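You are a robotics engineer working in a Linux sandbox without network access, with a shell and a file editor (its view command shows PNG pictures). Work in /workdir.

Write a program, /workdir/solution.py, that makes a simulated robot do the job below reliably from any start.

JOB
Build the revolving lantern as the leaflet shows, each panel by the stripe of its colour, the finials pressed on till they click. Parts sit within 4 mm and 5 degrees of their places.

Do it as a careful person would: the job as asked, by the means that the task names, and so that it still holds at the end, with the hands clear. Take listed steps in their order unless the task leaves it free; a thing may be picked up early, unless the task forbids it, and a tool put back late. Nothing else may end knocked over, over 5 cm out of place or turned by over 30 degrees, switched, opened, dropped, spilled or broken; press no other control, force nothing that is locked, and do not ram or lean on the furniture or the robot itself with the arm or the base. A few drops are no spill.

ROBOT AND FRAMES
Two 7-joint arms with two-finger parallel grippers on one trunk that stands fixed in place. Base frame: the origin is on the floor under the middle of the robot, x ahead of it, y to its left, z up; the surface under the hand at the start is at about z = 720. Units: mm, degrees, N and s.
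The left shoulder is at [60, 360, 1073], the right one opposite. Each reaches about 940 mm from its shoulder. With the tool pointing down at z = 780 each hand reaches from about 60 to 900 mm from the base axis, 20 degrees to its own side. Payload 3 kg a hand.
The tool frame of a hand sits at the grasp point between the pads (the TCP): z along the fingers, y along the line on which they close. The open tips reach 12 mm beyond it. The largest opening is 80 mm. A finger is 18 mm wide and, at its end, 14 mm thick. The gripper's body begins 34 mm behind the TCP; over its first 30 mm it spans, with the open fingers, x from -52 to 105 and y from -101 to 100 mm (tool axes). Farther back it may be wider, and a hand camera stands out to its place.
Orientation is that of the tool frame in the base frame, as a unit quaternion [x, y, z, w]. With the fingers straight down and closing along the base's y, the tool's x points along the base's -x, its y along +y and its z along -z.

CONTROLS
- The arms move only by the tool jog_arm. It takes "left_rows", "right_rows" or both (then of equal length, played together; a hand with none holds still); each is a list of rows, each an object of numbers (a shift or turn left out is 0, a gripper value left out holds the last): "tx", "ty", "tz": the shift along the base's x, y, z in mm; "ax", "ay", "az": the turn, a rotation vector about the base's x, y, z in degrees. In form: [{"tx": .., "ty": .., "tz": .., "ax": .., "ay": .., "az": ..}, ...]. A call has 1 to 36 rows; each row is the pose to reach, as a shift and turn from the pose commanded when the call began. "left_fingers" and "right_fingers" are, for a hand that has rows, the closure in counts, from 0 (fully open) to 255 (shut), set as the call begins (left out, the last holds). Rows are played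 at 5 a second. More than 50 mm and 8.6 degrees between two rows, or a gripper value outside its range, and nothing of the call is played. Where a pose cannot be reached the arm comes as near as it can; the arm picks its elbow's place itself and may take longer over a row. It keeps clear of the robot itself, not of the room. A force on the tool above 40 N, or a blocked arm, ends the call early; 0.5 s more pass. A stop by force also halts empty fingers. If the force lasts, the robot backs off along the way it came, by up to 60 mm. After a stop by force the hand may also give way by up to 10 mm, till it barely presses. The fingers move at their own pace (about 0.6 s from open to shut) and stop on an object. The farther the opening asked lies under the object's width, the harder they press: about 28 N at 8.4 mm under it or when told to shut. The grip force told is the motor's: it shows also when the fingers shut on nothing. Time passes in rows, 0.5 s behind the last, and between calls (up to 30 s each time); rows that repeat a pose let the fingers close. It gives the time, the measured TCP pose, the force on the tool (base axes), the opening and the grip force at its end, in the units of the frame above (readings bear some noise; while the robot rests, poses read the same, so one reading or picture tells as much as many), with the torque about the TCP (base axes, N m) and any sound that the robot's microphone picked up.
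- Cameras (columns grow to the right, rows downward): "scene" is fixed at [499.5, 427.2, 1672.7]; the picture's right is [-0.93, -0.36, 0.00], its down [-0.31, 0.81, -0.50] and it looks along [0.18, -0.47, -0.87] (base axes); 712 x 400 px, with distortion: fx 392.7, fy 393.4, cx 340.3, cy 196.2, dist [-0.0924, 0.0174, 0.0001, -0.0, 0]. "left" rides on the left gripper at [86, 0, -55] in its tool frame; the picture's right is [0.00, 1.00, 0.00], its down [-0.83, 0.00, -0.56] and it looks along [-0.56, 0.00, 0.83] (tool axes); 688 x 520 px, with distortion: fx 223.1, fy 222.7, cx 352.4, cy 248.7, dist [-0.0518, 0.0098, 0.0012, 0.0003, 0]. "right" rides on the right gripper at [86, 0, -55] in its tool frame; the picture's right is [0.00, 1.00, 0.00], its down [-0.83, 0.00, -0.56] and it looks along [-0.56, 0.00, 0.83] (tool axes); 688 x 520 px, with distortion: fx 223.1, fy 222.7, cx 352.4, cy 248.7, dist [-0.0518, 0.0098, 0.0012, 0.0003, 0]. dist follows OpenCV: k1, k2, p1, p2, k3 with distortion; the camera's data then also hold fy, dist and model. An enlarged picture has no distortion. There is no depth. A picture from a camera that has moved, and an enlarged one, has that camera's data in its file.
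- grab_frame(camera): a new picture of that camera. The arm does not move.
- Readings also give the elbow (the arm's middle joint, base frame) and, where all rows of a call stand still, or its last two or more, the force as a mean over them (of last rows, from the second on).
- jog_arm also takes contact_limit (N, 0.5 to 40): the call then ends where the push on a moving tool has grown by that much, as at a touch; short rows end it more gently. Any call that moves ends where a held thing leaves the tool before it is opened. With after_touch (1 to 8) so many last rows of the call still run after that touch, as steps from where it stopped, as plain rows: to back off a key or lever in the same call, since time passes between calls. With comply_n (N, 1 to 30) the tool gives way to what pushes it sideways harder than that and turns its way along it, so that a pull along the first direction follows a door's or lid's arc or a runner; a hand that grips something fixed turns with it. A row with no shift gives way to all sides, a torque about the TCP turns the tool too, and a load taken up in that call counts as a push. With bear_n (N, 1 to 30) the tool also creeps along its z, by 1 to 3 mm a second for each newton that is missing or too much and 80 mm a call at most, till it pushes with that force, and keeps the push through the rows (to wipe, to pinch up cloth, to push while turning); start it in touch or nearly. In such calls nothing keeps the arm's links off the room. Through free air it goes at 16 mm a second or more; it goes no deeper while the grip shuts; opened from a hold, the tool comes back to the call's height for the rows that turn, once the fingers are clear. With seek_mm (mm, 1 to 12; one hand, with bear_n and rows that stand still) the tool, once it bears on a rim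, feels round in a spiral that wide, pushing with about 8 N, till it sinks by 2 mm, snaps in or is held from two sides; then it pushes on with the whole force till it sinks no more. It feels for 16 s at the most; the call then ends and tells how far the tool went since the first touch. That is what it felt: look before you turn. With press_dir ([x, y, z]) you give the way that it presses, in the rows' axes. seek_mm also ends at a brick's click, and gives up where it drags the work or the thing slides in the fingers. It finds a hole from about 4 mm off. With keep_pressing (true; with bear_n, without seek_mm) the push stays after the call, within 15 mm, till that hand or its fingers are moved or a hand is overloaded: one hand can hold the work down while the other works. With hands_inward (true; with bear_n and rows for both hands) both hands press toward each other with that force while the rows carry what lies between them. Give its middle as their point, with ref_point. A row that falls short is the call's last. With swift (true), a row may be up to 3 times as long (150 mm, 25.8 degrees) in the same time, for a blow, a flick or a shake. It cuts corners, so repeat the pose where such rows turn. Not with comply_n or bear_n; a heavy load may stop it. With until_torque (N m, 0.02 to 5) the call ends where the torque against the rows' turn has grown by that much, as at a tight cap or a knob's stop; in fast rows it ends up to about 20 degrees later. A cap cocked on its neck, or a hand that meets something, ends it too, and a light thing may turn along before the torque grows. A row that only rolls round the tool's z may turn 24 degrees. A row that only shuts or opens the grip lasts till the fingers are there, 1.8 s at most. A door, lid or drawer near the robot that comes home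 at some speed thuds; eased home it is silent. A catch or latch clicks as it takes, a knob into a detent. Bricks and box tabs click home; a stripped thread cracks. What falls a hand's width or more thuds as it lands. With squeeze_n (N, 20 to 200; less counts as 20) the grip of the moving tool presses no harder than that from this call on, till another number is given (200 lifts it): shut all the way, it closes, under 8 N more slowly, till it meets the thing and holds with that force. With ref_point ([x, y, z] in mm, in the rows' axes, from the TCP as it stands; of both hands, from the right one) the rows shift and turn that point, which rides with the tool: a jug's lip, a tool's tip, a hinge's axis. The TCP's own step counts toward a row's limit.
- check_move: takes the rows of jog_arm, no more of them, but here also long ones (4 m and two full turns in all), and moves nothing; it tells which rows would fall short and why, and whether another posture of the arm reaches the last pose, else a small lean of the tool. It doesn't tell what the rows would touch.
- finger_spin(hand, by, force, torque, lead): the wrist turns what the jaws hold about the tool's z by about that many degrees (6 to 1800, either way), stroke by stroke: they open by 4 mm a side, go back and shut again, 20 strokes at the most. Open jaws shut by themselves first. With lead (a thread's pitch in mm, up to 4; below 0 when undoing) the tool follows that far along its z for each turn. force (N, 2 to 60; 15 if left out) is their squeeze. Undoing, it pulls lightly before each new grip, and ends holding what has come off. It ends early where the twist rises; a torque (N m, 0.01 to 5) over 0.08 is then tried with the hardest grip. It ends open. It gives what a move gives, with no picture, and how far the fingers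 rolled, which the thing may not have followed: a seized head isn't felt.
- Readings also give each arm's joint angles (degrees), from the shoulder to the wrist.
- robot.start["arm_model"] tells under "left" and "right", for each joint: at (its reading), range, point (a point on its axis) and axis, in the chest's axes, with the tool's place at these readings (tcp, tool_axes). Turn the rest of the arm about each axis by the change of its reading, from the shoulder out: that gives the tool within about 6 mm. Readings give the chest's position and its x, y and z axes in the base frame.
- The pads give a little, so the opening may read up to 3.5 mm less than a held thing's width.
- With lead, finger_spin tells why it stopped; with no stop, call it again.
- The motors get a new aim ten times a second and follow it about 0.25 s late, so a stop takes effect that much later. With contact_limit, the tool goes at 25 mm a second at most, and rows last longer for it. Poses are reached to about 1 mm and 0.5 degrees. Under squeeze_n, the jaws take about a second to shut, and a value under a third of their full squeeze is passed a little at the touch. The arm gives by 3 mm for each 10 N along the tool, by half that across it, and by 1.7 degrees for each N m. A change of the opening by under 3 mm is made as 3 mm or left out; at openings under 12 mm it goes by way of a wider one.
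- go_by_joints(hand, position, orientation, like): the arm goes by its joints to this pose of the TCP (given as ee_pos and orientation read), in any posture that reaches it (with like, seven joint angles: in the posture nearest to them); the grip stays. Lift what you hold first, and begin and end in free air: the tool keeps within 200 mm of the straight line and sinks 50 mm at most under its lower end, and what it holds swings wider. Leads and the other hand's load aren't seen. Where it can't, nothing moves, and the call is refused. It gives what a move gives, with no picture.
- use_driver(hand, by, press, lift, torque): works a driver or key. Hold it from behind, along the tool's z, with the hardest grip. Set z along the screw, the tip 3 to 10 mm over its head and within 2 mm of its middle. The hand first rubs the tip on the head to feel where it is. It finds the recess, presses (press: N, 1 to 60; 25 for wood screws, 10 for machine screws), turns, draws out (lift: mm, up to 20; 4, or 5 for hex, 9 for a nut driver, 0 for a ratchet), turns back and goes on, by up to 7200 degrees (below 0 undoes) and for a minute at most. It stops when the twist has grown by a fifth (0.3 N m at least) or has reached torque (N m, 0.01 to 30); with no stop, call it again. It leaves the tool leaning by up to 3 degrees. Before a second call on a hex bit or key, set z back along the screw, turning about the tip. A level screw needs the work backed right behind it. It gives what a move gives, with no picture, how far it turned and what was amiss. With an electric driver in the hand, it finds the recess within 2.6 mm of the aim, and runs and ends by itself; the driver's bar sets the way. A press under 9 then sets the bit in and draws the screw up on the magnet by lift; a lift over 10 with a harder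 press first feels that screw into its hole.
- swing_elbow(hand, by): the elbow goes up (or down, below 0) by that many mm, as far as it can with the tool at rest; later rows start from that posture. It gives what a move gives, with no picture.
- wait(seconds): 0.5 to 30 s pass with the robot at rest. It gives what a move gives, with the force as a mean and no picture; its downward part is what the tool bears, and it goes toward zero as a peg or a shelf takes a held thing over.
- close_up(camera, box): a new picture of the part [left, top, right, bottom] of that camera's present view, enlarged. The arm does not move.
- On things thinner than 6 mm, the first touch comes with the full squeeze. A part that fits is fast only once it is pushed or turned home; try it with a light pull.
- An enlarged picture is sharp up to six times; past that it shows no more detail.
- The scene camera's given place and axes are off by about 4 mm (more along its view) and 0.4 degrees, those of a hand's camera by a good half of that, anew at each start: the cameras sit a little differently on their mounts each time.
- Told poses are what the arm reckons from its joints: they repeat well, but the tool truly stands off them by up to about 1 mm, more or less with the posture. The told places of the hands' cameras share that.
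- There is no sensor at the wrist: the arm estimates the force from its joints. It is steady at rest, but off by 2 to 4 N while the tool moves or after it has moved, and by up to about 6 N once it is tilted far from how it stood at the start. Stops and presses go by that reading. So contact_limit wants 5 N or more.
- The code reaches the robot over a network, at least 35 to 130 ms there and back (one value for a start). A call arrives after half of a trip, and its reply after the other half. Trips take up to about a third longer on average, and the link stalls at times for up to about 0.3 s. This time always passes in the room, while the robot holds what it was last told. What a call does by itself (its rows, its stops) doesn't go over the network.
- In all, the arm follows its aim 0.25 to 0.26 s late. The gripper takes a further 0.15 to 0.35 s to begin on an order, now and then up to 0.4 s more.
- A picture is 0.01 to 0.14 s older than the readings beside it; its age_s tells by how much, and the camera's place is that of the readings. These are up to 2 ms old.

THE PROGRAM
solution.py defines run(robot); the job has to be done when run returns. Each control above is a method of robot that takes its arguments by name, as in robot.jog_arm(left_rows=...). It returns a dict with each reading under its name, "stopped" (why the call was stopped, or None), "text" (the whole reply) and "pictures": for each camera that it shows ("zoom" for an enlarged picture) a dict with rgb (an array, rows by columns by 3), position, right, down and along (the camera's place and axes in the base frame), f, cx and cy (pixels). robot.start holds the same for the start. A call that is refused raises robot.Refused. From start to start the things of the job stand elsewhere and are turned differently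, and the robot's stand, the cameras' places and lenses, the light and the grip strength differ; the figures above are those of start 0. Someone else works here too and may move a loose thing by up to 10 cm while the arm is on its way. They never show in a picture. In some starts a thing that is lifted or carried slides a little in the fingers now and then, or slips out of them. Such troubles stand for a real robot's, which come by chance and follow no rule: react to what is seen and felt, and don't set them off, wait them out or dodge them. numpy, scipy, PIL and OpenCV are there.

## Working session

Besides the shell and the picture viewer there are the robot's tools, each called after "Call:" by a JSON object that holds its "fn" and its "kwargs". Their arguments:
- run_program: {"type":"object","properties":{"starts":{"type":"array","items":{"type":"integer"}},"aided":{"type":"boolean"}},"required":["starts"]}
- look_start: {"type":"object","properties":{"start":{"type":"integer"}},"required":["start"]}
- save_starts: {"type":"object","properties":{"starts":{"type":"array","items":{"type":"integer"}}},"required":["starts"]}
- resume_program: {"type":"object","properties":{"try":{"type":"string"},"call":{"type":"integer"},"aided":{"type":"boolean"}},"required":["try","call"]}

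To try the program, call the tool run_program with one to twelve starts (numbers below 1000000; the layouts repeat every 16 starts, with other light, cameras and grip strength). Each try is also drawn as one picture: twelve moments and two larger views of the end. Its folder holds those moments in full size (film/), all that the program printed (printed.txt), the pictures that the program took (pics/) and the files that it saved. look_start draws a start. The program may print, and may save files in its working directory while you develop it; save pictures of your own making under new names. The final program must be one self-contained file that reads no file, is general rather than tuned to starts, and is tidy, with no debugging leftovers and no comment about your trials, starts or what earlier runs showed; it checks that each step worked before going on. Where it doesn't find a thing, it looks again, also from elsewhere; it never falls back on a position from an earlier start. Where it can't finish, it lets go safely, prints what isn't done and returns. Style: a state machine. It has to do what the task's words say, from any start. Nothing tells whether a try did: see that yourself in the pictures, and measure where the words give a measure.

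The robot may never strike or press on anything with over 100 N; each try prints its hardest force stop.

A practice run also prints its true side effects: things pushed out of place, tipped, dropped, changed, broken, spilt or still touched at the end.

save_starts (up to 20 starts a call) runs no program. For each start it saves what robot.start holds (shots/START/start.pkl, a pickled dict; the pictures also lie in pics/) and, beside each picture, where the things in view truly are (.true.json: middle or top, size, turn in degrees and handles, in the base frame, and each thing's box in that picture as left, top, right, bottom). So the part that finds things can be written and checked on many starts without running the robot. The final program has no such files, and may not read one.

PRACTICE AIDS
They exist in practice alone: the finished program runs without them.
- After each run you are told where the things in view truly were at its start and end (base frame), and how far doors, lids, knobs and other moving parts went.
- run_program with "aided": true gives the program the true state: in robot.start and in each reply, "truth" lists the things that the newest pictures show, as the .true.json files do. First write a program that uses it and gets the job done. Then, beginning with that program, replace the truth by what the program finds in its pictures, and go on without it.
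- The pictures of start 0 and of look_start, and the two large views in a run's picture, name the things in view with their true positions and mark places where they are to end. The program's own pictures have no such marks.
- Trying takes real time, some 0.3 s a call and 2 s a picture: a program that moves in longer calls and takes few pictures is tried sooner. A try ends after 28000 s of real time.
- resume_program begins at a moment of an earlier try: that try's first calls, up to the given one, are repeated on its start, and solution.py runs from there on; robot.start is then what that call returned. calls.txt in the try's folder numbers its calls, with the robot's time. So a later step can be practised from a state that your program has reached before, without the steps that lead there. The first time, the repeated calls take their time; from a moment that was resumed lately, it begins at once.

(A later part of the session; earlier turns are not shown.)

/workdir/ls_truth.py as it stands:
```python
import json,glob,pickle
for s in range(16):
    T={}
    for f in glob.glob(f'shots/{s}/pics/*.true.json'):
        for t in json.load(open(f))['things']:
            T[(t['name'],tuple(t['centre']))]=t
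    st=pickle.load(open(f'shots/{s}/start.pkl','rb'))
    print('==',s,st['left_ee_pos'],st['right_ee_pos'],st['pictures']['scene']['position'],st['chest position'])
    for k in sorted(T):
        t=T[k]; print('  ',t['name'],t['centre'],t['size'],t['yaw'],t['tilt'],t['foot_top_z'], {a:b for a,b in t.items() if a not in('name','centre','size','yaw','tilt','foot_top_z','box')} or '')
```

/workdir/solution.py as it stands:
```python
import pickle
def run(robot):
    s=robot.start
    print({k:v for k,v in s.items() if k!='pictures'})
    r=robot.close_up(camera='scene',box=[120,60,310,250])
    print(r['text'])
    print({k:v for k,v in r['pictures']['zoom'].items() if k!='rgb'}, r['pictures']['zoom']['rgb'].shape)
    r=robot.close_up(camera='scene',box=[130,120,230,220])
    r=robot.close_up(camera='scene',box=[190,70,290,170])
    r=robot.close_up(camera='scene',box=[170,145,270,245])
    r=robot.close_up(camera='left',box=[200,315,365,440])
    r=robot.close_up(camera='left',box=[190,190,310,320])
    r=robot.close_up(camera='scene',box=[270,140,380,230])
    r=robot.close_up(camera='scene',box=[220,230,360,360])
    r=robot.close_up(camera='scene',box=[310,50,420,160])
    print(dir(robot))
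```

View /workdir/m0.png

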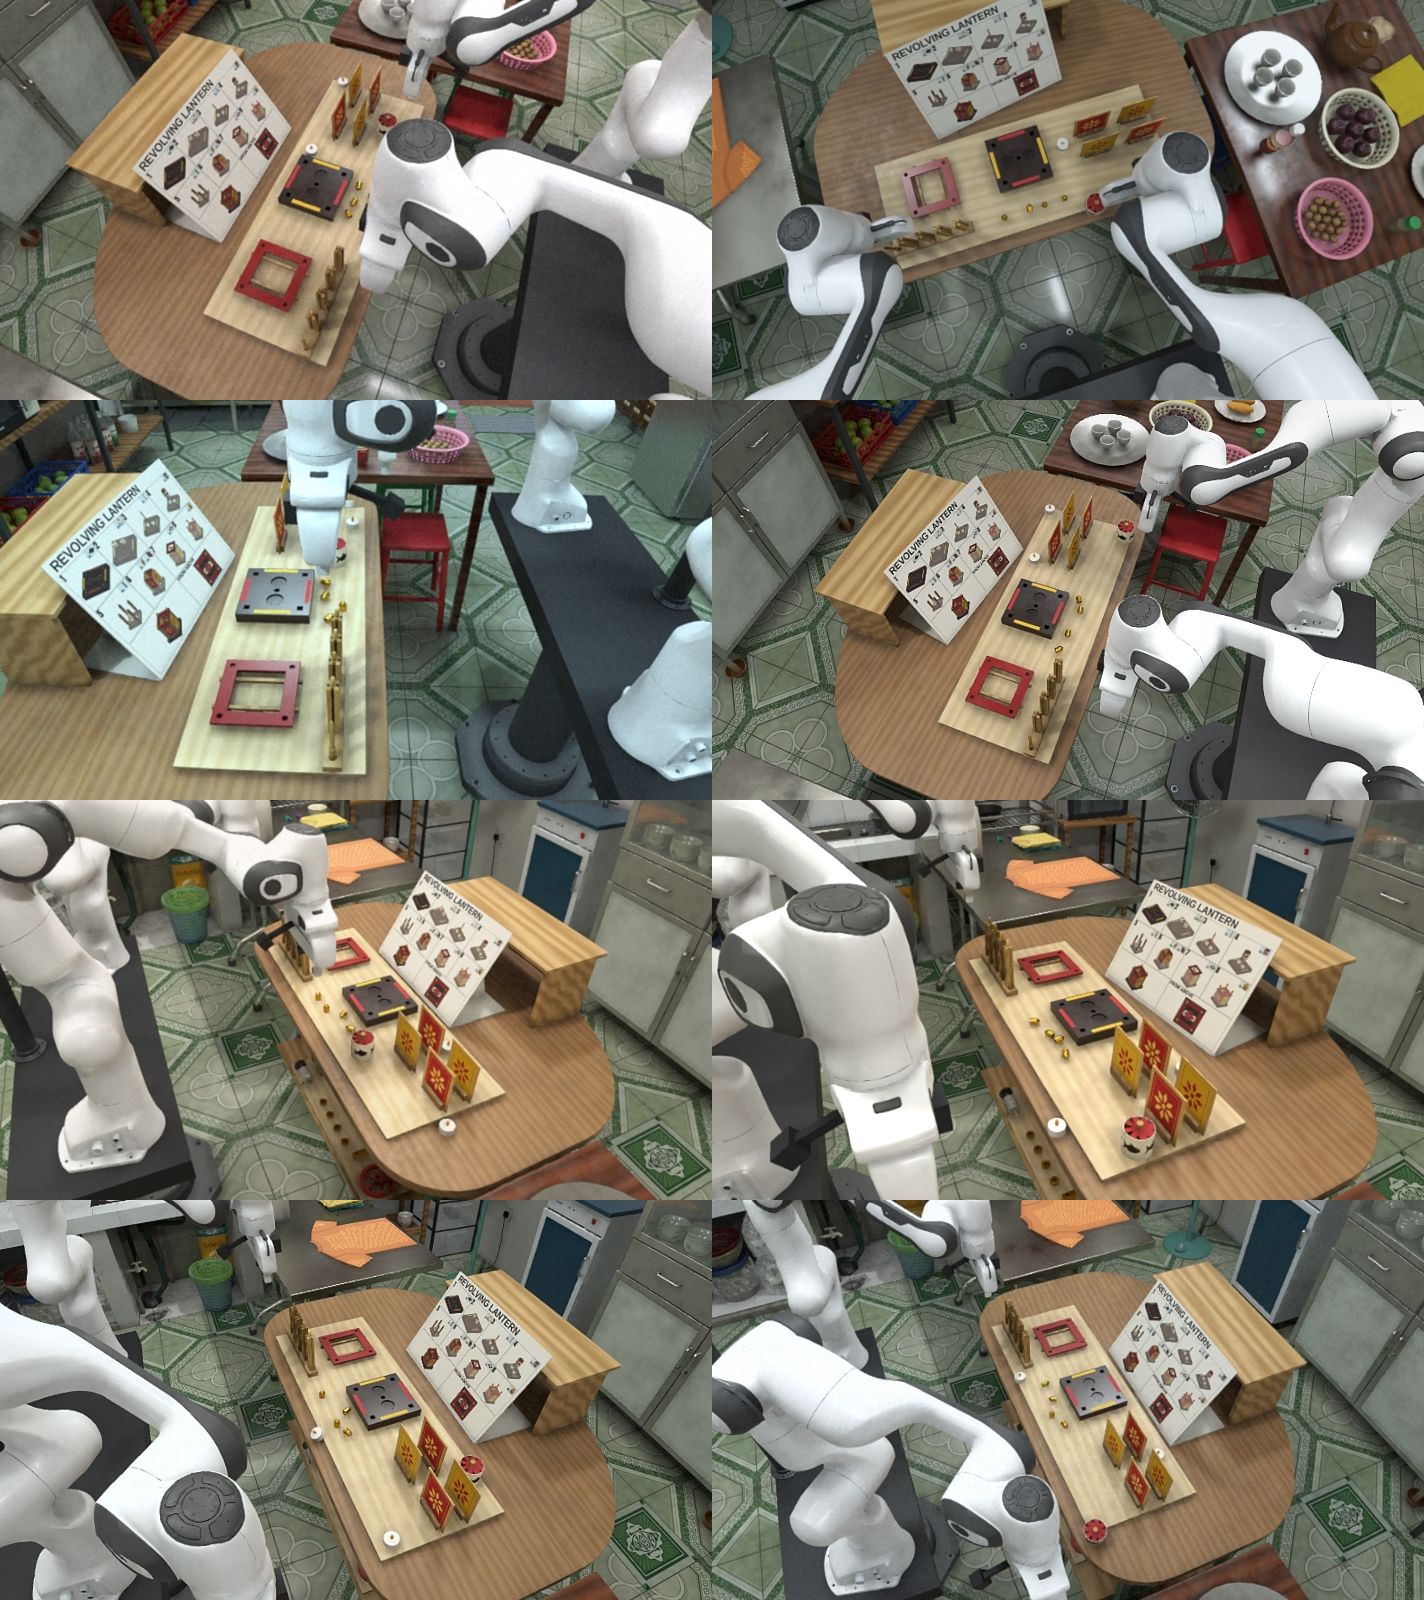

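View /workdir/m1.png

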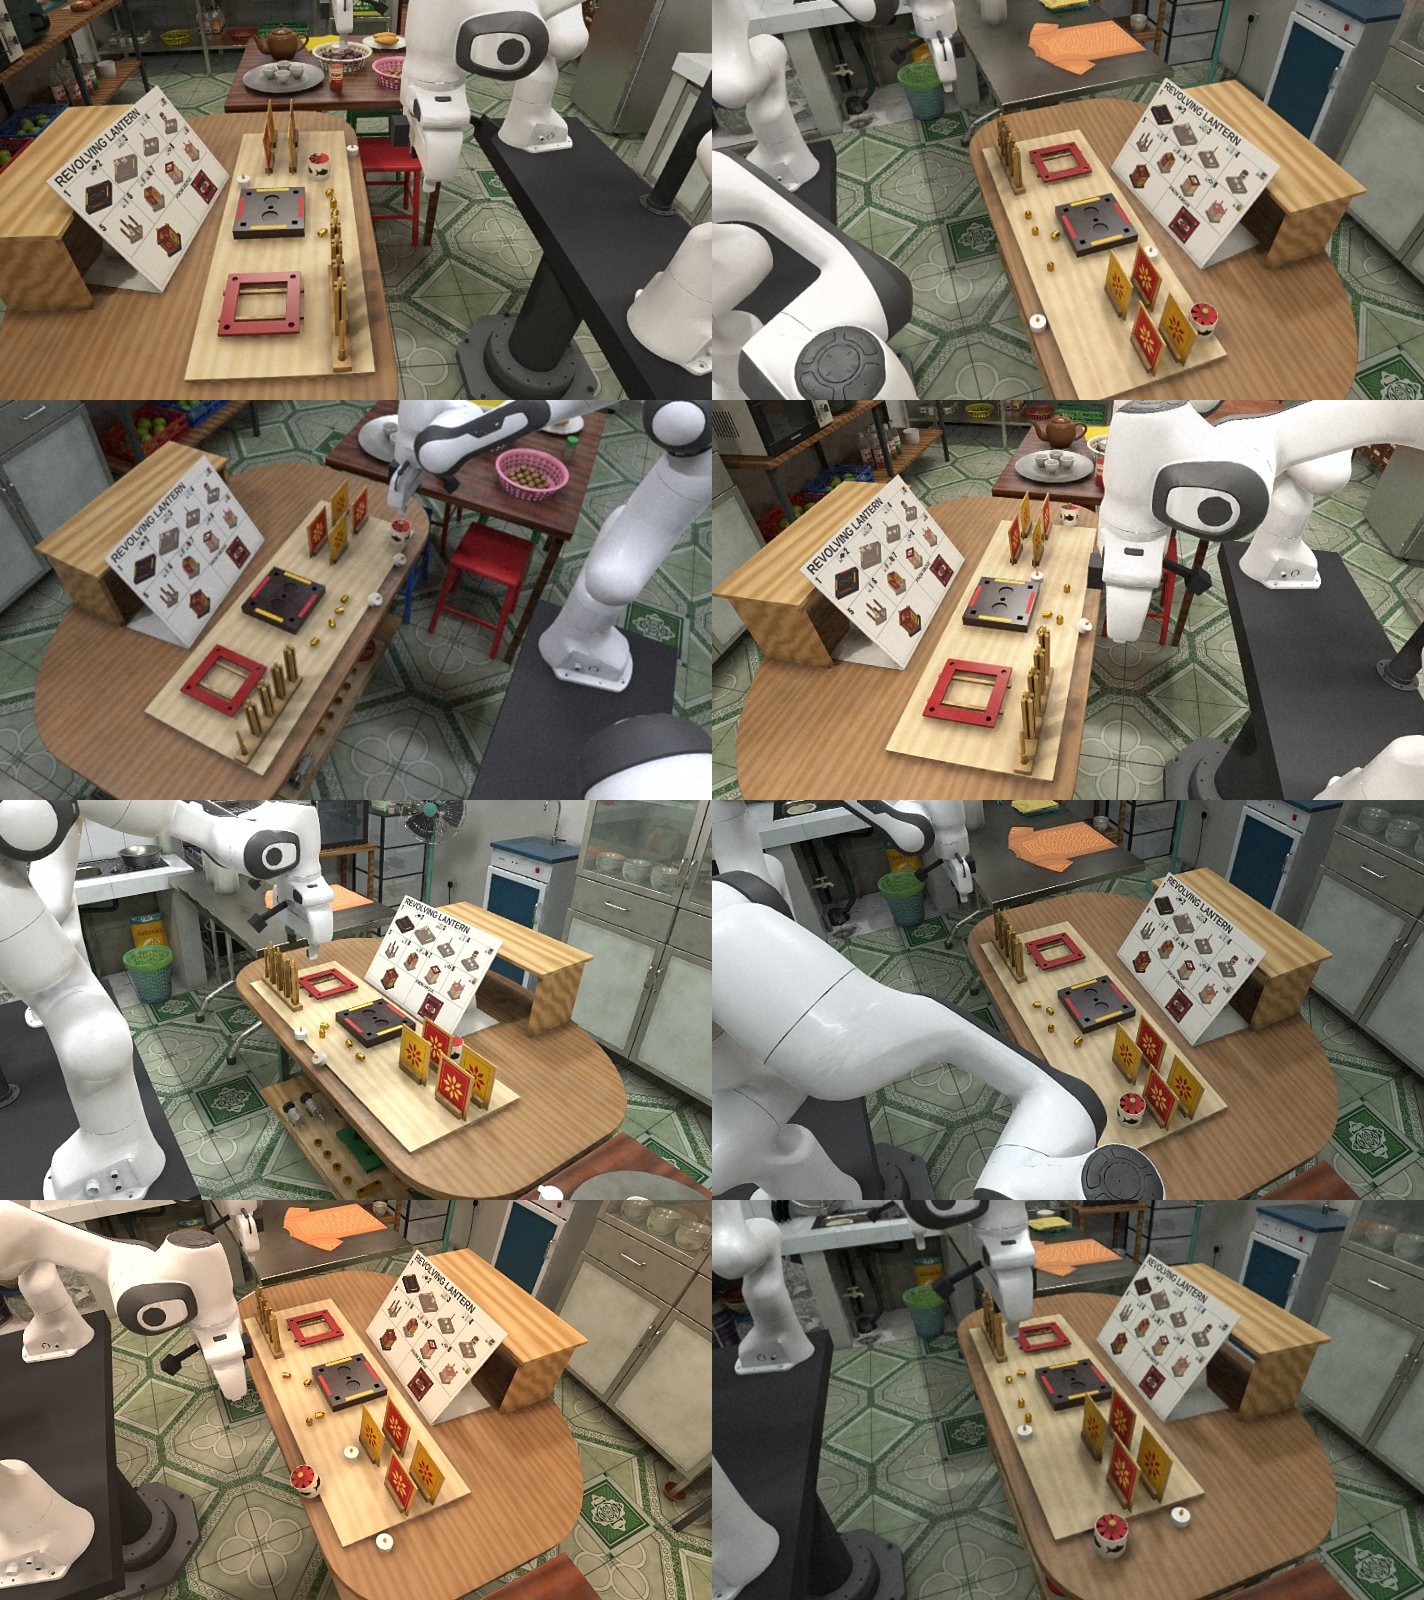

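```bash
cd /workdir; python3 ls_truth.py | tail -n +171 | grep -v -e panel -e post -e spindle | sed 's/\[35.0, 35.0, 34.0\]//; s/\[18.0, 18.0, 25.0\]//; s/\[57.0, 57.0, 68.0\]//'; python3 ls_truth.py | grep panel | awk '{print $1,$4,$5}' | paste - - - - ; python3 - <<'E'
import pickle
for s in range(16):
    st=pickle.load(open(f'/workdir/shots/{s}/start.pkl','rb'))
    p=st['pictures']
    print(s,[(k,p[k]['rgb'].shape[:2],p[k]['f'],p[k]['cx'],p[k]['cy'],p[k].get('dist')[:2] if 'dist' in p[k] else None) for k in ('left','right')], st['left_orientation'], st['right_orientation'])
E
```

```text
== 10 [419.9, 575.9, 993.3] [525.1, -398.3, 1012.4] [ 229.9  525.6 1762.2] [-0.1, 0.1, 1073.1]
   battery tea light [547.0, -460.0, 743.0]  32.0 36 [716.0, 771.0] 
   battery tea light [547.0, -294.0, 743.0]  32.0 37 [716.0, 771.0] 
   carp carousel [585.0, -540.0, 766.0]  -141.0 0 [732.0, 800.0] 
   gilt finial [612.0, -168.0, 741.0]  -135.0 87 [728.0, 753.0] 
   gilt finial [618.0, -214.0, 741.0]  146.0 87 [728.0, 753.0] 
   gilt finial [626.0, -98.0, 741.0]  173.0 87 [728.0, 753.0] 
   lantern crown [760.0, 90.0, 744.0] [146.0, 146.0, 8.0] -90.0 0 [740.0, 748.0] 
== 11 [481.9, 212.9, 1038.4] [489.7, -234.7, 1039.8] [ 508.9  656.  1437.2] [0.1, 0.0, 1073.1]
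   battery tea light [546.0, -45.0, 743.0]  79.0 33 [718.0, 769.0] 
   battery tea light [697.0, -202.0, 749.0]  -70.0 0 [732.0, 766.0] 
   carp carousel [656.0, -532.0, 760.0]  51.0 13 [717.0, 802.0] 
   gilt finial [610.0, -50.0, 744.0]  -90.0 0 [732.0, 757.0] 
   gilt finial [642.0, -64.0, 741.0]  87.0 86 [728.0, 753.0] 
   gilt finial [649.0, -3.0, 741.0]  162.0 87 [728.0, 753.0] 
   lantern crown [760.0, 190.0, 744.0] [146.0, 146.0, 8.0] -90.0 0 [740.0, 748.0] 
== 12 [673.0, 183.2, 1004.1] [496.8, -276.2, 1075.8] [   69.2 -1150.1  1507.5] [0.2, 0.1, 1072.7]
   battery tea light [548.0, -239.0, 744.0]  -28.0 43 [716.0, 772.0] 
   battery tea light [562.0, -120.0, 749.0]  178.0 0 [732.0, 766.0] 
   carp carousel [838.0, -402.0, 766.0]  -161.0 0 [732.0, 800.0] 
   gilt finial [610.0, -150.0, 744.0]  -90.0 0 [732.0, 757.0] 
   gilt finial [637.0, -118.0, 741.0]  -148.0 87 [728.0, 753.0] 
   gilt finial [649.0, -222.0, 741.0]  175.0 87 [728.0, 753.0] 
   lantern crown [760.0, 90.0, 744.0] [146.0, 146.0, 8.0] -90.0 0 [740.0, 748.0] 
== 13 [552.8, 265.0, 989.2] [440.6, -744.8, 979.1] [ 320.2 -873.2 1630.9] [-0.1, -0.1, 1073.0]
   battery tea light [591.0, -291.0, 742.0]  -6.0 24 [719.0, 765.0] 
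   battery tea light [617.0, -514.0, 743.0]  -23.0 35 [716.0, 771.0] 
   carp carousel [708.0, -426.0, 766.0]  14.0 0 [732.0, 800.0] 
   gilt finial [660.0, -110.0, 744.0]  -90.0 0 [732.0, 757.0] 
   gilt finial [661.0, -11.0, 741.0]  -101.0 87 [728.0, 753.0] 
   gilt finial [684.0, -47.0, 741.0]  -163.0 87 [728.0, 753.0] 
   lantern crown [810.0, 190.0, 744.0] [146.0, 146.0, 8.0] -90.0 0 [740.0, 748.0] 
== 14 [645.0, 146.5, 1023.6] [495.7, -303.3, 995.9] [ 479.9 -890.4 1530.5] [-0.1, 0.1, 1072.9]
   battery tea light [693.0, -625.0, 737.0]  -16.0 0 [720.0, 754.0] 
   battery tea light [718.0, -402.0, 749.0]  44.0 0 [732.0, 766.0] 
   carp carousel [590.0, -440.0, 761.0]  -172.0 18 [719.0, 804.0] 
   gilt finial [661.0, -85.0, 741.0]  -128.0 87 [728.0, 753.0] 
   gilt finial [694.0, -259.0, 741.0]  -104.0 87 [728.0, 753.0] 
   gilt finial [707.0, -135.0, 741.0]  -65.0 87 [728.0, 753.0] 
   lantern crown [810.0, 90.0, 744.0] [146.0, 146.0, 8.0] -90.0 0 [740.0, 748.0] 
== 15 [497.4, 175.1, 1087.5] [596.3, -288.5, 1074.0] [ 460.1 -919.8 1389.4] [-0.0, -0.1, 1073.1]
   battery tea light [638.0, -217.0, 749.0]  -88.0 0 [732.0, 766.0] 
   battery tea light [850.0, -533.0, 737.0]  -2.0 0 [720.0, 754.0] 
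   carp carousel [701.0, -536.0, 754.0]  130.0 0 [720.0, 788.0] 
   gilt finial [658.0, -2.0, 741.0]  172.0 87 [728.0, 753.0] 
   gilt finial [660.0, -110.0, 744.0]  -90.0 0 [732.0, 757.0] 
   gilt finial [699.0, 17.0, 741.0]  -137.0 87 [728.0, 753.0] 
   lantern crown [810.0, 190.0, 744.0] [146.0, 146.0, 8.0] -90.0 0 [740.0, 748.0] 
red [717.0, -442.0,	red [782.0, -305.0,	yellow [717.0, -305.0,	yellow [782.0, -442.0,
red [767.0, -492.0,	red [832.0, -355.0,	yellow [767.0, -355.0,	yellow [832.0, -492.0,
red [717.0, -342.0,	red [782.0, -205.0,	yellow [717.0, -205.0,	yellow [782.0, -342.0,
red [767.0, -442.0,	red [832.0, -305.0,	yellow [767.0, -305.0,	yellow [832.0, -442.0,
red [717.0, -542.0,	red [782.0, -405.0,	yellow [717.0, -405.0,	yellow [782.0, -542.0,
red [767.0, -542.0,	red [832.0, -405.0,	yellow [767.0, -405.0,	yellow [832.0, -542.0,
red [767.0, -492.0,	red [832.0, -355.0,	yellow [767.0, -355.0,	yellow [832.0, -492.0,
red [717.0, -442.0,	red [782.0, -305.0,	yellow [717.0, -305.0,	yellow [782.0, -442.0,
red [767.0, -392.0,	red [832.0, -255.0,	yellow [767.0, -255.0,	yellow [832.0, -392.0,
red [767.0, -492.0,	red [832.0, -355.0,	yellow [767.0, -355.0,	yellow [832.0, -492.0,
red [717.0, -542.0,	red [782.0, -405.0,	yellow [717.0, -405.0,	yellow [782.0, -542.0,
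red [717.0, -442.0,	red [782.0, -305.0,	yellow [717.0, -305.0,	yellow [782.0, -442.0,
red [717.0, -542.0,	red [782.0, -405.0,	yellow [717.0, -405.0,	yellow [782.0, -542.0,
red [767.0, -442.0,	red [832.0, -305.0,	yellow [767.0, -305.0,	yellow [832.0, -442.0,
red [767.0, -542.0,	red [832.0, -405.0,	yellow [767.0, -405.0,	yellow [832.0, -542.0,
red [767.0, -442.0,	red [832.0, -305.0,	yellow [767.0, -305.0,	yellow [832.0, -442.0,
0 [('left', (520, 688), 223.1, 352.4, 248.7, array([-0.0518,  0.0098])), ('right', (520, 688), 223.1, 352.4, 248.7, array([-0.0518,  0.0098]))] [0.0, 1.0, 0.0, 0.0] [0.0, 1.0, 0.0, 0.0]
1 [('left', (520, 688), 223.1, 352.4, 248.7, array([-0.0518,  0.0098])), ('right', (520, 688), 223.1, 352.4, 248.7, array([-0.0518,  0.0098]))] [0.0, 1.0, 0.0, 0.0] [0.0, 1.0, 0.0, 0.0]
2 [('left', (520, 688), 223.1, 352.4, 248.7, array([-0.0518,  0.0098])), ('right', (520, 688), 223.1, 352.4, 248.7, array([-0.0518,  0.0098]))] [0.0, 1.0, 0.0, 0.0] [0.0, 1.0, 0.0, -0.001]
3 [('left', (520, 688), 223.1, 352.4, 248.7, array([-0.0518,  0.0098])), ('right', (520, 688), 223.1, 352.4, 248.7, array([-0.0518,  0.0098]))] [0.0, 1.0, 0.0, 0.0] [0.0, 1.0, 0.0, 0.0]
4 [('left', (520, 688), 223.1, 352.4, 248.7, array([-0.0518,  0.0098])), ('right', (520, 688), 223.1, 352.4, 248.7, array([-0.0518,  0.0098]))] [0.0, 1.0, 0.0, 0.0] [0.0, 1.0, 0.0, 0.001]
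5 [('left', (520, 688), 223.1, 352.4, 248.7, array([-0.0518,  0.0098])), ('right', (520, 688), 223.1, 352.4, 248.7, array([-0.0518,  0.0098]))] [-0.001, 1.0, 0.0, 0.0] [-0.001, 1.0, 0.0, -0.001]
6 [('left', (520, 688), 223.1, 352.4, 248.7, array([-0.0518,  0.0098])), ('right', (520, 688), 223.1, 352.4, 248.7, array([-0.0518,  0.0098]))] [0.001, 1.0, 0.0, -0.001] [0.0, 1.0, 0.0, 0.0]
7 [('left', (520, 688), 223.1, 352.4, 248.7, array([-0.0518,  0.0098])), ('right', (520, 688), 223.1, 352.4, 248.7, array([-0.0518,  0.0098]))] [0.0, 1.0, -0.001, 0.001] [0.0, 1.0, 0.0, 0.0]
8 [('left', (520, 688), 223.1, 352.4, 248.7, array([-0.0518,  0.0098])), ('right', (520, 688), 223.1, 352.4, 248.7, array([-0.0518,  0.0098]))] [0.0, 1.0, 0.0, 0.0] [0.0, 1.0, 0.0, 0.0]
9 [('left', (520, 688), 223.1, 352.4, 248.7, array([-0.0518,  0.0098])), ('right', (520, 688), 223.1, 352.4, 248.7, array([-0.0518,  0.0098]))] [0.0, 1.0, 0.0, 0.0] [0.0, 1.0, 0.0, 0.0]
10 [('left', (520, 688), 223.1, 352.4, 248.7, array([-0.0518,  0.0098])), ('right', (520, 688), 223.1, 352.4, 248.7, array([-0.0518,  0.0098]))] [0.001, 1.0, 0.0, 0.0] [0.0, 1.0, 0.0, 0.0]
11 [('left', (520, 688), 223.1, 352.4, 248.7, array([-0.0518,  0.0098])), ('right', (520, 688), 223.1, 352.4, 248.7, array([-0.0518,  0.0098]))] [0.0, 1.0, 0.0, -0.001] [0.0, 1.0, 0.0, 0.0]
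12 [('left', (520, 688), 223.1, 352.4, 248.7, array([-0.0518,  0.0098])), ('right', (520, 688), 223.1, 352.4, 248.7, array([-0.0518,  0.0098]))] [0.0, 1.0, 0.0, -0.001] [0.0, 1.0, 0.0, 0.0]
13 [('left', (520, 688), 223.1, 352.4, 248.7, array([-0.0518,  0.0098])), ('right', (520, 688), 223.1, 352.4, 248.7, array([-0.0518,  0.0098]))] [-0.001, 1.0, 0.0, 0.0] [0.0, 1.0, 0.0, 0.0]
14 [('left', (520, 688), 223.1, 352.4, 248.7, array([-0.0518,  0.0098])), ('right', (520, 688), 223.1, 352.4, 248.7, array([-0.0518,  0.0098]))] [0.0, 1.0, 0.0, 0.0] [-0.001, 1.0, 0.0, 0.0]
15 [('left', (520, 688), 223.1, 352.4, 248.7, array([-0.0518,  0.0098])), ('right', (520, 688), 223.1, 352.4, 248.7, array([-0.0518,  0.0098]))] [-0.001, 1.0, 0.0, 0.0] [0.0, 1.0, 0.0, 0.0]
```

```bash
mkdir -p /workdir/dev; cd /workdir; cat > dev/lib0.py <<'E'
import math, time, pickle, os
import numpy as np, cv2
from scipy.spatial.transform import Rotation as Rot
def rv(v): return Rot.from_rotvec(np.radians(np.asarray(v,float))).as_matrix()
DOWN=np.diag([-1.,1,-1])
def ori(yaw=0,pitch=0,spin=0):
    "tool leaning by pitch toward heading yaw, spun about its own z"
    return rv([0,0,yaw])@rv([0,-pitch,0])@rv([0,0,spin])@DOWN
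class Bot:
    def __init__(s,robot):
        s.r=robot; s.last=robot.start; s.cmd={}
        for h in('left','right'): s.cmd[h]=s.pose(h)
    def pose(s,h):
        return np.array(s.last[h+'_ee_pos'],float),Rot.from_quat(s.last[h+'_orientation']).as_matrix()
    def call(s,name,**k):
        t=time.time()
        r=getattr(s.r,name)(**k)
        if 'time_s' in r and 'left_ee_pos' in r: s.last=r
        s.dt=time.time()-t
        return r
    def move(s,h,p,R=None,step=40,astep=8,hold=0,**k):
        p0,R0=s.cmd[h]; p=np.array(p,float)
        if R is None:R=R0
        w=np.degrees(Rot.from_matrix(R@R0.T).as_rotvec()); d=p-p0
        n=max(1,math.ceil(np.linalg.norm(d)/step),math.ceil(np.linalg.norm(w)/astep))
        n=min(n,36-hold)
        rows=[dict(zip(('tx','ty','tz','ax','ay','az'),map(float,np.r_[d,w]*min(1,(i+1)/n)))) for i in range(n+hold)]
        if 'fingers' in k: k[h+'_fingers']=k.pop('fingers')
        r=s.call('jog_arm',**{h+'_rows':rows},**k)
        s.cmd[h]=(p,R)
        if r['stopped']: s.cmd[h]=s.pose(h)
        return r
    def show(s,h,tag=''):
        r=s.last;p,R=s.pose(h)
        print(tag,'t',r['time_s'],p,np.degrees(Rot.from_matrix(R@s.cmd[h][1].T).as_rotvec()).round(2),'err',(p-s.cmd[h][0]).round(1),'F',r[h+'_ft_force'],r[h+'_ft_torque'],'w',r[h+'_gripper_width'],r[h+'_gripper_force'],'q',r[h+'_joint angles'],r['stopped'],'dt %.2f'%s.dt)
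def project(c,P):
    P=np.atleast_2d(P)-c['position']
    z=P@c['along'];x=P@c['right']/z;y=P@c['down']/z
    if 'dist' in c:
        k1,k2,p1,p2,k3=c['dist'];r2=x*x+y*y;g=1+k1*r2+k2*r2**2+k3*r2**3
        x,y=x*g+2*p1*x*y+p2*(r2+2*x*x),y*g+p1*(r2+2*y*y)+2*p2*x*y
    return np.c_[c['cx']+c['f']*x,c['cy']+c.get('fy',c['f'])*y]
def zoom_at(b,cam,c,P,half):
    u,v=project(c,P)[0]; H,W=c['rgb'].shape[:2]
    return b.call('close_up',camera=cam,box=[int(max(0,u-half)),int(max(0,v-half*H/W)),int(min(W,u+half)),int(min(H,v+half*H/W))])['pictures']['zoom']
E
cat > dev/e1.py <<'E'
def run(robot):
    b=Bot(robot); print(os.getcwd(), os.listdir('.'), os.path.exists('/workdir/dev'))
    r=b.move('left',[500,350,1060]); b.show('left'); print(r['text']); print(r.keys(), r['pictures'].keys())
    r=b.move('right',[800,-60,1040],ori(15,25)); b.show('right')
    r=b.call('grab_frame',camera='right'); print(r['text'],r.keys(),b.dt)
    r=b.move('right',[700,-60,1060],ori(0,0,0)); b.show('right')
    r=b.move('right',[700,-60,1060],ori(0,0,90)); b.show('right')
    r=b.move('right',[700,-60,1060],ori(0,0,0)); b.show('right')
    r=b.move('right',[700,-60,1060],ori(0,0,-90)); b.show('right')
    r=b.move('right',[700,-60,1060],ori(0,0,-179)); b.show('right')
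    r=b.move('right',[760,-60,1060],ori(0,60,-179)); b.show('right')
    c=b.call('grab_frame',camera='right')['pictures']['right']
    for P in ([960,-60,860],[1000,40,900],[1000,-160,900],[920,40,800],[920,-160,800]):
        zoom_at(b,'right',c,P,100 if P[1]!=-60 else 200); print(b.dt)
    r=b.move('right',[740,-60,860],ori(0,34,-179)); b.show('right')
    c=b.call('grab_frame',camera='right')['pictures']['right']
    zoom_at(b,'right',c,[760,-60,752],150)
    for P in ([705,-115,752],[760,-60,752]):
        zoom_at(b,'right',c,P,57)
    print(b.call('check_move',right_rows=[dict(tx=100),dict(tx=150),dict(tx=200),dict(tx=300)]))
E
cat dev/lib0.py dev/e1.py > solution.py
```

```text
(no output)
```

Call:
{"fn": "run_program", "kwargs": {"starts": [0]}}

```text
start 0: the program ran to its end; ended at 24 s after 21 calls; force stops 0; side effects: none; picture: runs/003_start0/film.png
truly, at the start (base frame, mm): lantern post middle [615.0, 270.0, 811.0], turned -90.0 degrees; red lantern panel middle [782.0, -305.0, 791.0], turned -90.0 degrees; lantern post middle [615.0, 220.0, 811.0], turned -90.0 degrees; yellow lantern panel middle [717.0, -305.0, 791.0], turned -90.0 degrees; lantern post middle [615.0, 170.0, 811.0], turned -90.0 degrees; red lantern panel middle [717.0, -442.0, 791.0], turned -90.0 degrees; lantern post middle [615.0, 120.0, 811.0], turned -90.0 degrees; yellow lantern panel middle [782.0, -442.0, 791.0], turned -90.0 degrees; battery tea light middle [841.0, -489.0, 749.0], turned 145.0 degrees; battery tea light middle [825.0, -193.0, 749.0], turned 1.0 degrees; lantern spindle middle [615.0, 320.0, 791.0], turned -90.0 degrees; carp carousel middle [644.0, -349.0, 766.0], turned -46.0 degrees; lantern crown middle [760.0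, 190.0, 744.0], turned -90.0 degrees; gilt finial middle [651.0, -37.0, 741.0], turned -137.0 degrees; gilt finial middle [648.0, -72.0, 741.0], turned 176.0 degrees; gilt finial middle [610.0, -110.0, 744.0], turned -90.0 degrees
truly, at the end (base frame, mm): lantern post middle [615.0, 270.0, 811.0], turned -90.0 degrees; red lantern panel middle [782.0, -305.0, 791.0], turned -90.0 degrees; lantern post middle [615.0, 220.0, 811.0], turned -90.0 degrees; yellow lantern panel middle [717.0, -305.0, 791.0], turned -90.0 degrees; lantern post middle [615.0, 170.0, 811.0], turned -90.0 degrees; red lantern panel middle [717.0, -442.0, 791.0], turned -90.0 degrees; lantern post middle [615.0, 120.0, 811.0], turned -90.0 degrees; yellow lantern panel middle [782.0, -442.0, 791.0], turned -90.0 degrees; battery tea light middle [841.0, -489.0, 749.0], turned 145.0 degrees; battery tea light middle [825.0, -193.0, 749.0], turned 1.0 degrees; lantern spindle middle [615.0, 320.0, 791.0], turned -90.0 degrees; carp carousel middle [644.0, -349.0, 766.0], turned -46.0 degrees; lantern crown middle [760.0, 190.0, 744.0], turned -90.0 degrees; gilt finial middle [651.0, -37.0, 741.0], turned -137.0 degrees; gilt finial middle [648.0, -72.0, 741.0], turned 176.0 degrees; gilt finial middle [610.0, -110.0, 744.0], turned -90.0 degrees
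01], [0.0, -0.0001, 1.0]]
dict_keys(['stopped', 'text', 'time_s', 'left_ee_pos', 'left_orientation', 'left_ft_force', 'left_ft_torque', 'left_gripper_width', 'left_gripper_force', 'left_joint angles', 'left_elbow', 'right_ee_pos', 'right_orientation', 'right_ft_force', 'right_ft_torque', 'right_gripper_width', 'right_gripper_force', 'right_joint angles', 'right_elbow', "left joints allow a turn about the tool's z of", 'chest position', 'chest axes', 'pictures']) dict_keys([])
 t 4.8 [ 800.1  -60.8 1041.4] [ 0.12 -0.03 -0.14] err [ 0.1 -0.8  1.4] F [-0.6, -1.8, -3.3] [0.15, -0.03, 0.03] w 80.0 0.0 q [18.5, 35.4, 5.0, 80.1, -9.1, 40.1, 12.8] None dt 2.99
taken dict_keys(['stopped', 'text', 'taken', 'pictures']) 2.1093361377716064
 t 7.2 [ 699.6  -60.  1059.5] [ 0.23 -0.11  0.11] err [-0.4  0.  -0.5] F [2.0, -1.2, -0.7] [0.19, 0.38, -0.11] w 80.0 0.0 q [21.1, 29.6, 5.3, 78.7, -2.6, 71.7, 26.4] None dt 2.82
 t 10.2 [ 700.1  -60.4 1060.1] [-0.16  0.16  0.  ] err [ 0.1 -0.4  0.1] F [0.8, -1.3, -2.0] [0.06, 0.21, 0.06] w 80.0 0.2 q [11.5, 30.9, 18.3, 77.9, -9.8, 72.8, -59.7] None dt 4.92
 t 13.2 [ 700.   -59.4 1060. ] [ 0.11 -0.11 -0.23] err [0.  0.6 0. ] F [0.2, -3.3, -1.4] [0.29, 0.16, 0.04] w 80.0 0.1 q [21.3, 29.7, 5.2, 78.3, -2.6, 71.9, 26.7] None dt 3.99
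 t 16.3 [ 700.5  -60.3 1060. ] [-0.08 -0.24 -0.16] err [ 0.5 -0.3  0. ] F [1.6, -1.0, -0.7] [0.0, 0.33, 0.09] w 80.0 0.1 q [31.0, 29.9, -7.9, 78.3, 3.9, 72.0, 113.2] None dt 3.62
 t 18.5 [ 700.   -59.6 1059.8] [ 0.12  0.   54.79] err [ 0.   0.4 -0.2] F [-0.1, -1.1, 0.0] [-0.11, 0.1, -0.14] w 80.0 0.1 q [69.2, 81.7, -106.7, 73.0, 86.7, 108.4, 118.7] None dt 2.37
 t 20.8 [ 759.6  -60.4 1060.4] [-47.34  -0.14  27.43] err [-0.4 -0.4  0.4] F [-1.3, -0.3, -4.1] [0.0, -0.3, -0.19] w 80.0 0.0 q [89.1, 82.0, -86.7, 98.9, 100.7, 27.0, 103.3] None dt 3.37
1.8518145084381104
1.1000049114227295
1.243751049041748
1.047330379486084
1.130570650100708
 t 23.5 [739.7 -60.1 859.1] [-30.72   0.07  45.21] err [-0.3 -0.1 -0.9] F [0.2, -1.9, -1.7] [0.24, 0.2, 0.01] w 80.0 0.1 q [82.8, 81.4, -72.0, 95.0, 91.0, 38.1, 109.6] None dt 2.05
{'stopped': None, 'text': 'right hand would fall short: row 2, 3, 4 (row 2: joint 7 at its end (1 is at the shoulder); short by 51.0 mm and 0.0 degrees; no clear posture reaches the last pose from here)', 'right hand would fall short': 'row 2, 3, 4 (row 2: joint 7 at its end (1 is at the shoulder); short by 51.0 mm and 0.0 degrees; no clear posture reaches the last pose from here)', 'pictures': {}}
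```

```bash
cd /workdir; head -30 runs/003_start0/printed.txt | cut -c1-300; cat runs/003_start0/calls.txt | cut -c1-200 | head; sed -i 's/ori(0,0,-90)); b.show/ori(0,0,90)); b.show/; s/-179/179/' dev/e1.py; sed -i '/ori(0,0,0)/d' dev/e1.py; cat dev/lib0.py dev/e1.py > solution.py
```

```text
/workdir/runs/003_start0 ['.link', 'solution.py', 'printed.txt', 'pics'] True
 t 1.6 [ 500.   350.5 1059.5] [-0.23  0.   -0.11] err [ 0.   0.5 -0.5] F [0.9, -0.8, 0.7] [0.15, -0.07, -0.08] w 80.0 0.1 q [9.1, -17.9, -7.6, 139.6, -2.5, 58.2, 3.1] None dt 1.63
time_s: 1.6
left_ee_pos: [500.0, 350.5, 1059.5]
left_orientation: [0.001, 1.0, -0.002, 0.0]
left_ft_force: [0.9, -0.8, 0.7]
left_ft_torque: [0.15, -0.07, -0.08]
left_gripper_width: 80.0
left_gripper_force: 0.1
left_joint angles: [9.1, -17.9, -7.6, 139.6, -2.5, 58.2, 3.1]
left_elbow: [42.9, 374.1, 1399.1]
right_ee_pos: [579.2, -315.7, 995.0]
right_orientation: [0.0, 1.0, 0.0, 0.0]
right_ft_force: [0.8, 0.2, -0.8]
right_ft_torque: [-0.12, 0.12, -0.02]
right_gripper_width: 80.0
right_gripper_force: 0.1
right_joint angles: [5.4, 0.8, -0.5, 129.5, 0.0, 49.7, 4.9]
right_elbow: [146.9, -353.0, 1388.1]
left joints allow a turn about the tool's z of: [250.0, -120.0]
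chest position: [-0.1, -0.1, 1073.1]
chest axes: [[1.0, 0.0001, 0.0], [-0.0001, 1.0, 0.0001], [0.0, -0.0001, 1.0]]
dict_keys(['stopped', 'text', 'time_s', 'left_ee_pos', 'left_orientation', 'left_ft_force', 'left_ft_torque', 'left_gripper_width', 'left_gripper_force', 'left_joint angles', 'left_elbow', 'right_ee_pos', 'right_orientation', 'right_ft_force', 'right_ft_torque', 'right_gripper_width', 'right_gripper
 t 4.8 [ 800.1  -60.8 1041.4] [ 0.12 -0.03 -0.14] err [ 0.1 -0.8  1.4] F [-0.6, -1.8, -3.3] [0.15, -0.03, 0.03] w 80.0 0.0 q [18.5, 35.4, 5.0, 80.1, -9.1, 40.1, 12.8] None dt 2.99
taken dict_keys(['stopped', 'text', 'taken', 'pictures']) 2.1093361377716064
 t 7.2 [ 699.6  -60.  1059.5] [ 0.23 -0.11  0.11] err [-0.4  0.  -0.5] F [2.0, -1.2, -0.7] [0.19, 0.38, -0.11] w 80.0 0.0 q [21.1, 29.6, 5.3, 78.7, -2.6, 71.7, 26.4] None dt 2.82
 t 10.2 [ 700.1  -60.4 1060.1] [-0.16  0.16  0.  ] err [ 0.1 -0.4  0.1] F [0.8, -1.3, -2.0] [0.06, 0.21, 0.06] w 80.0 0.2 q [11.5, 30.9, 18.3, 77.9, -9.8, 72.8, -59.7] None dt 4.92
 t 13.2 [ 700.   -59.4 1060. ] [ 0.11 -0.11 -0.23] err [0.  0.6 0. ] F [0.2, -3.3, -1.4] [0.29, 0.16, 0.04] w 80.0 0.1 q [21.3, 29.7, 5.2, 78.3, -2.6, 71.9, 26.7] None dt 3.99
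 t 16.3 [ 700.5  -60.3 1060. ] [-0.08 -0.24 -0.16] err [ 0.5 -0.3  0. ] F [1.6, -1.0, -0.7] [0.0, 0.33, 0.09] w 80.0 0.1 q [31.0, 29.9, -7.9, 78.3, 3.9, 72.0, 113.2] None dt 3.62
 t 18.5 [ 700.   -59.6 1059.8] [ 0.12  0.   54.79] err [ 0.   0.4 -0.2] F [-0.1, -1.1, 0.0] [-0.11, 0.1, -0.14] w 80.0 0.1 q [69.2, 81.7, -106.7, 73.0, 86.7, 108.4, 118.7] None dt 2.37
1 1.6 s jog_arm
2 4.8 s jog_arm
3 4.9 s grab_frame
4 7.2 s jog_arm
5 10.2 s jog_arm
6 13.2 s jog_arm
7 16.3 s jog_arm
8 18.5 s jog_arm
9 20.8 s jog_arm
10 20.9 s grab_frame
```

Call:
{"fn": "run_program", "kwargs": {"starts": [0]}}

```text
start 0: the program ran to its end; ended at 18 s after 19 calls; force stops 0; side effects: none; picture: runs/004_start0/film.png
truly, at the start (base frame, mm): lantern post middle [615.0, 270.0, 811.0], turned -90.0 degrees; red lantern panel middle [782.0, -305.0, 791.0], turned -90.0 degrees; lantern post middle [615.0, 220.0, 811.0], turned -90.0 degrees; yellow lantern panel middle [717.0, -305.0, 791.0], turned -90.0 degrees; lantern post middle [615.0, 170.0, 811.0], turned -90.0 degrees; red lantern panel middle [717.0, -442.0, 791.0], turned -90.0 degrees; lantern post middle [615.0, 120.0, 811.0], turned -90.0 degrees; yellow lantern panel middle [782.0, -442.0, 791.0], turned -90.0 degrees; battery tea light middle [841.0, -489.0, 749.0], turned 145.0 degrees; battery tea light middle [825.0, -193.0, 749.0], turned 1.0 degrees; lantern spindle middle [615.0, 320.0, 791.0], turned -90.0 degrees; carp carousel middle [644.0, -349.0, 766.0], turned -46.0 degrees; lantern crown middle [760.0, 190.0, 744.0], turned -90.0 degrees; gilt finial middle [651.0, -37.0, 741.0], turned -137.0 degrees; gilt finial middle [648.0, -72.0, 741.0], turned 176.0 degrees; gilt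 finial middle [610.0, -110.0, 744.0], turned -90.0 degrees
truly, at the end (base frame, mm): lantern post middle [615.0, 270.0, 811.0], turned -90.0 degrees; red lantern panel middle [782.0, -305.0, 791.0], turned -90.0 degrees; lantern post middle [615.0, 220.0, 811.0], turned -90.0 degrees; yellow lantern panel middle [717.0, -305.0, 791.0], turned -90.0 degrees; lantern post middle [615.0, 170.0, 811.0], turned -90.0 degrees; red lantern panel middle [717.0, -442.0, 791.0], turned -90.0 degrees; lantern post middle [615.0, 120.0, 811.0], turned -90.0 degrees; yellow lantern panel middle [782.0, -442.0, 791.0], turned -90.0 degrees; battery tea light middle [841.0, -489.0, 749.0], turned 145.0 degrees; battery tea light middle [825.0, -193.0, 749.0], turned 1.0 degrees; lantern spindle middle [615.0, 320.0, 791.0], turned -90.0 degrees; carp carousel middle [644.0, -349.0, 766.0], turned -46.0 degrees; lantern crown middle [760.0, 190.0, 744.0], turned -90.0 degrees; gilt finial middle [651.0, -37.0, 741.0], turned -137.0 degrees; gilt finial middle [648.0, -72.0, 741.0], turned 176.0 degrees; gilt finial middle [610.0, -110.0, 744.0], turned -90.0 degrees
95.0]
right_orientation: [0.0, 1.0, 0.0, 0.0]
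right_ft_force: [0.8, 0.2, -0.8]
right_ft_torque: [-0.12, 0.12, -0.02]
right_gripper_width: 80.0
right_gripper_force: 0.1
right_joint angles: [5.4, 0.8, -0.5, 129.5, 0.0, 49.7, 4.9]
right_elbow: [146.9, -353.0, 1388.1]
left joints allow a turn about the tool's z of: [250.0, -120.0]
chest position: [-0.1, -0.1, 1073.1]
chest axes: [[1.0, 0.0001, 0.0], [-0.0001, 1.0, 0.0001], [0.0, -0.0001, 1.0]]
dict_keys(['stopped', 'text', 'time_s', 'left_ee_pos', 'left_orientation', 'left_ft_force', 'left_ft_torque', 'left_gripper_width', 'left_gripper_force', 'left_joint angles', 'left_elbow', 'right_ee_pos', 'right_orientation', 'right_ft_force', 'right_ft_torque', 'right_gripper_width', 'right_gripper_force', 'right_joint angles', 'right_elbow', "left joints allow a turn about the tool's z of", 'chest position', 'chest axes', 'pictures']) dict_keys([])
 t 4.8 [ 800.1  -60.8 1041.4] [ 0.12 -0.03 -0.14] err [ 0.1 -0.8  1.4] F [-0.6, -1.8, -3.3] [0.15, -0.03, 0.03] w 80.0 0.0 q [18.5, 35.4, 5.0, 80.1, -9.1, 40.1, 12.8] None dt 3.05
taken dict_keys(['stopped', 'text', 'taken', 'pictures']) 1.8716652393341064
 t 8.3 [ 700.   -59.7 1060. ] [ 0.24 -0.24  0.  ] err [0.  0.3 0. ] F [1.3, -0.7, -0.1] [0.05, 0.3, 0.04] w 80.0 0.0 q [9.2, 31.1, 21.3, 78.3, -11.3, 72.4, -58.9] None dt 2.48
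 t 9.2 [ 700.1  -59.7 1059.9] [ 0.24 -0.24  0.  ] err [ 0.1  0.3 -0.1] F [1.4, -0.7, -0.2] [0.05, 0.31, 0.05] w 80.0 0.2 q [9.2, 31.1, 21.3, 78.4, -11.2, 72.4, -58.9] None dt 1.51
 t 12.3 [ 700.   -60.2 1059.9] [ 0.23 -0.23  0.2 ] err [ 0.  -0.2 -0.1] F [0.4, 0.2, -1.6] [-0.17, 0.06, 0.01] w 80.0 0.0 q [-0.3, 33.8, 34.7, 78.2, -19.1, 73.6, -144.1] None dt 2.48
 t 14.5 [ 760.3  -60.  1060. ] [ 0.09 -0.16 -0.01] err [0.3 0.  0. ] F [-0.8, 0.4, -3.1] [-0.01, -0.07, -0.35] w 80.0 0.0 q [16.6, 25.1, 6.6, 98.3, -95.8, 20.9, -73.6] None dt 1.96
1.133410930633545
0.9880599975585938
0.901630163192749
0.878093957901001
0.8708236217498779
 t 17.6 [740.  -60.2 860. ] [0.04 0.03 0.05] err [ 0.  -0.2  0. ] F [0.9, -0.9, -3.3] [-0.05, 0.04, -0.19] w 80.0 0.1 q [9.8, 42.8, 14.2, 96.3, -68.3, 20.8, -100.4] None dt 1.70
{'stopped': None, 'text': 'right hand would fall short: row 3, 4 (row 3: the arm is stretched; short by 35.0 mm and 0.0 degrees; no clear posture reaches the last pose from here)', 'right hand would fall short': 'row 3, 4 (row 3: the arm is stretched; short by 35.0 mm and 0.0 degrees; no clear posture reaches the last pose from here)', 'pictures': {}}
```

```bash
cd /workdir; ls runs/004_start0/pics; cat > dev/mont.py <<'E'
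import sys
from PIL import Image
def mont(files,out,cols=2,scale=1):
    ims=[Image.open(f).convert('RGB') for f in files]
    w=max(i.width for i in ims);h=max(i.height for i in ims)
    W=Image.new('RGB',(w*cols,h*((len(ims)+cols-1)//cols)))
    for k,i in enumerate(ims): W.paste(i,((k%cols)*w,(k//cols)*h))
    if scale!=1: W=W.resize((int(W.width*scale),int(W.height*scale)),Image.LANCZOS)
    W.save(out)
if __name__=='__main__':
    mont(sys.argv[4:],sys.argv[1],int(sys.argv[2]),float(sys.argv[3]))
E
cd runs/004_start0/pics; python3 /workdir/dev/mont.py /workdir/a.png 2 1 004_zoom.png 005_zoom.png 006_zoom.png 007_zoom.png;  python3 /workdir/dev/mont.py /workdir/b.png 2 1 008_right.png 009_zoom.png 010_zoom.png 011_zoom.png
```

```text
000_left.json
000_left.png
000_right.json
000_right.png
000_scene.json
000_scene.png
003_right.json
003_right.png
010_right.json
010_right.png
011_zoom.json
011_zoom.png
012_zoom.json
012_zoom.png
013_zoom.json
013_zoom.png
014_zoom.json
014_zoom.png
015_zoom.json
015_zoom.png
017_right.json
017_right.png
018_zoom.json
018_zoom.png
019_zoom.json
019_zoom.png
020_zoom.json
020_zoom.pngTraceback (most recent call last):
  File "/workdir/dev/mont.py", line 11, in <module>
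    mont(sys.argv[4:],sys.argv[1],int(sys.argv[2]),float(sys.argv[3]))
    ~~~~^^^^^^^^^^^^^^^^^^^^^^^^^^^^^^^^^^^^^^^^^^^^^^^^^^^^^^^^^^^^^^
  File "/workdir/dev/mont.py", line 4, in mont
    ims=[Image.open(f).convert('RGB') for f in files]
         ~~~~~~~~~~^^^
    fp = builtins.open(filename, "rb")
FileNotFoundError: [Errno 2] No such file or directory: '004_zoom.png'
Traceback (most recent call last):
  File "/workdir/dev/mont.py", line 11, in <module>
    mont(sys.argv[4:],sys.argv[1],int(sys.argv[2]),float(sys.argv[3]))
    ~~~~^^^^^^^^^^^^^^^^^^^^^^^^^^^^^^^^^^^^^^^^^^^^^^^^^^^^^^^^^^^^^^
  File "/workdir/dev/mont.py", line 4, in mont
    ims=[Image.open(f).convert('RGB') for f in files]
         ~~~~~~~~~~^^^
FileNotFoundError: [Errno 2] No such file or directory: '008_right.png'
```

View /workdir/a.png

```text
The path /workdir/a.png does not exist. Please provide a valid path.
```

View /workdir/b.png

```text
The path /workdir/b.png does not exist. Please provide a valid path.
```

```bash
cd /workdir/runs/004_start0/pics; python3 - <<'E'
from PIL import Image
for f in ['011','012','013']:
    Image.open(f+'_zoom.png').save('/tmp/'+f+'.png')
E
python3 /workdir/dev/mont.py /workdir/a.png 2 1 012_zoom.png 013_zoom.png 014_zoom.png 015_zoom.png;  python3 /workdir/dev/mont.py /workdir/b.png 2 1 017_right.png 018_zoom.png 019_zoom.png 020_zoom.png; cat 017_right.json 019_zoom.json
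```

```text
{"position": [780.5, -60.7, 953.0], "right": [-0.0149, -0.9998, -0.0101], "down": [-0.9999, 0.0149, 0.0047], "along": [-0.0045, 0.0102, -0.9999], "f": 223.1, "cx": 352.4, "cy": 248.7, "fy": 222.7, "dist": [-0.0518, 0.0098, 0.0012, 0.0003, 0], "model": "radial", "age_s": 0.031}{"position": [780.4, -60.7, 953.0], "right": [-0.0148, -0.9998, -0.0101], "down": [-0.9999, 0.0148, 0.0046], "along": [-0.0044, 0.0102, -0.9999], "f": 1287.8, "cx": -26.6, "cy": -215.8, "age_s": 0.031}
```

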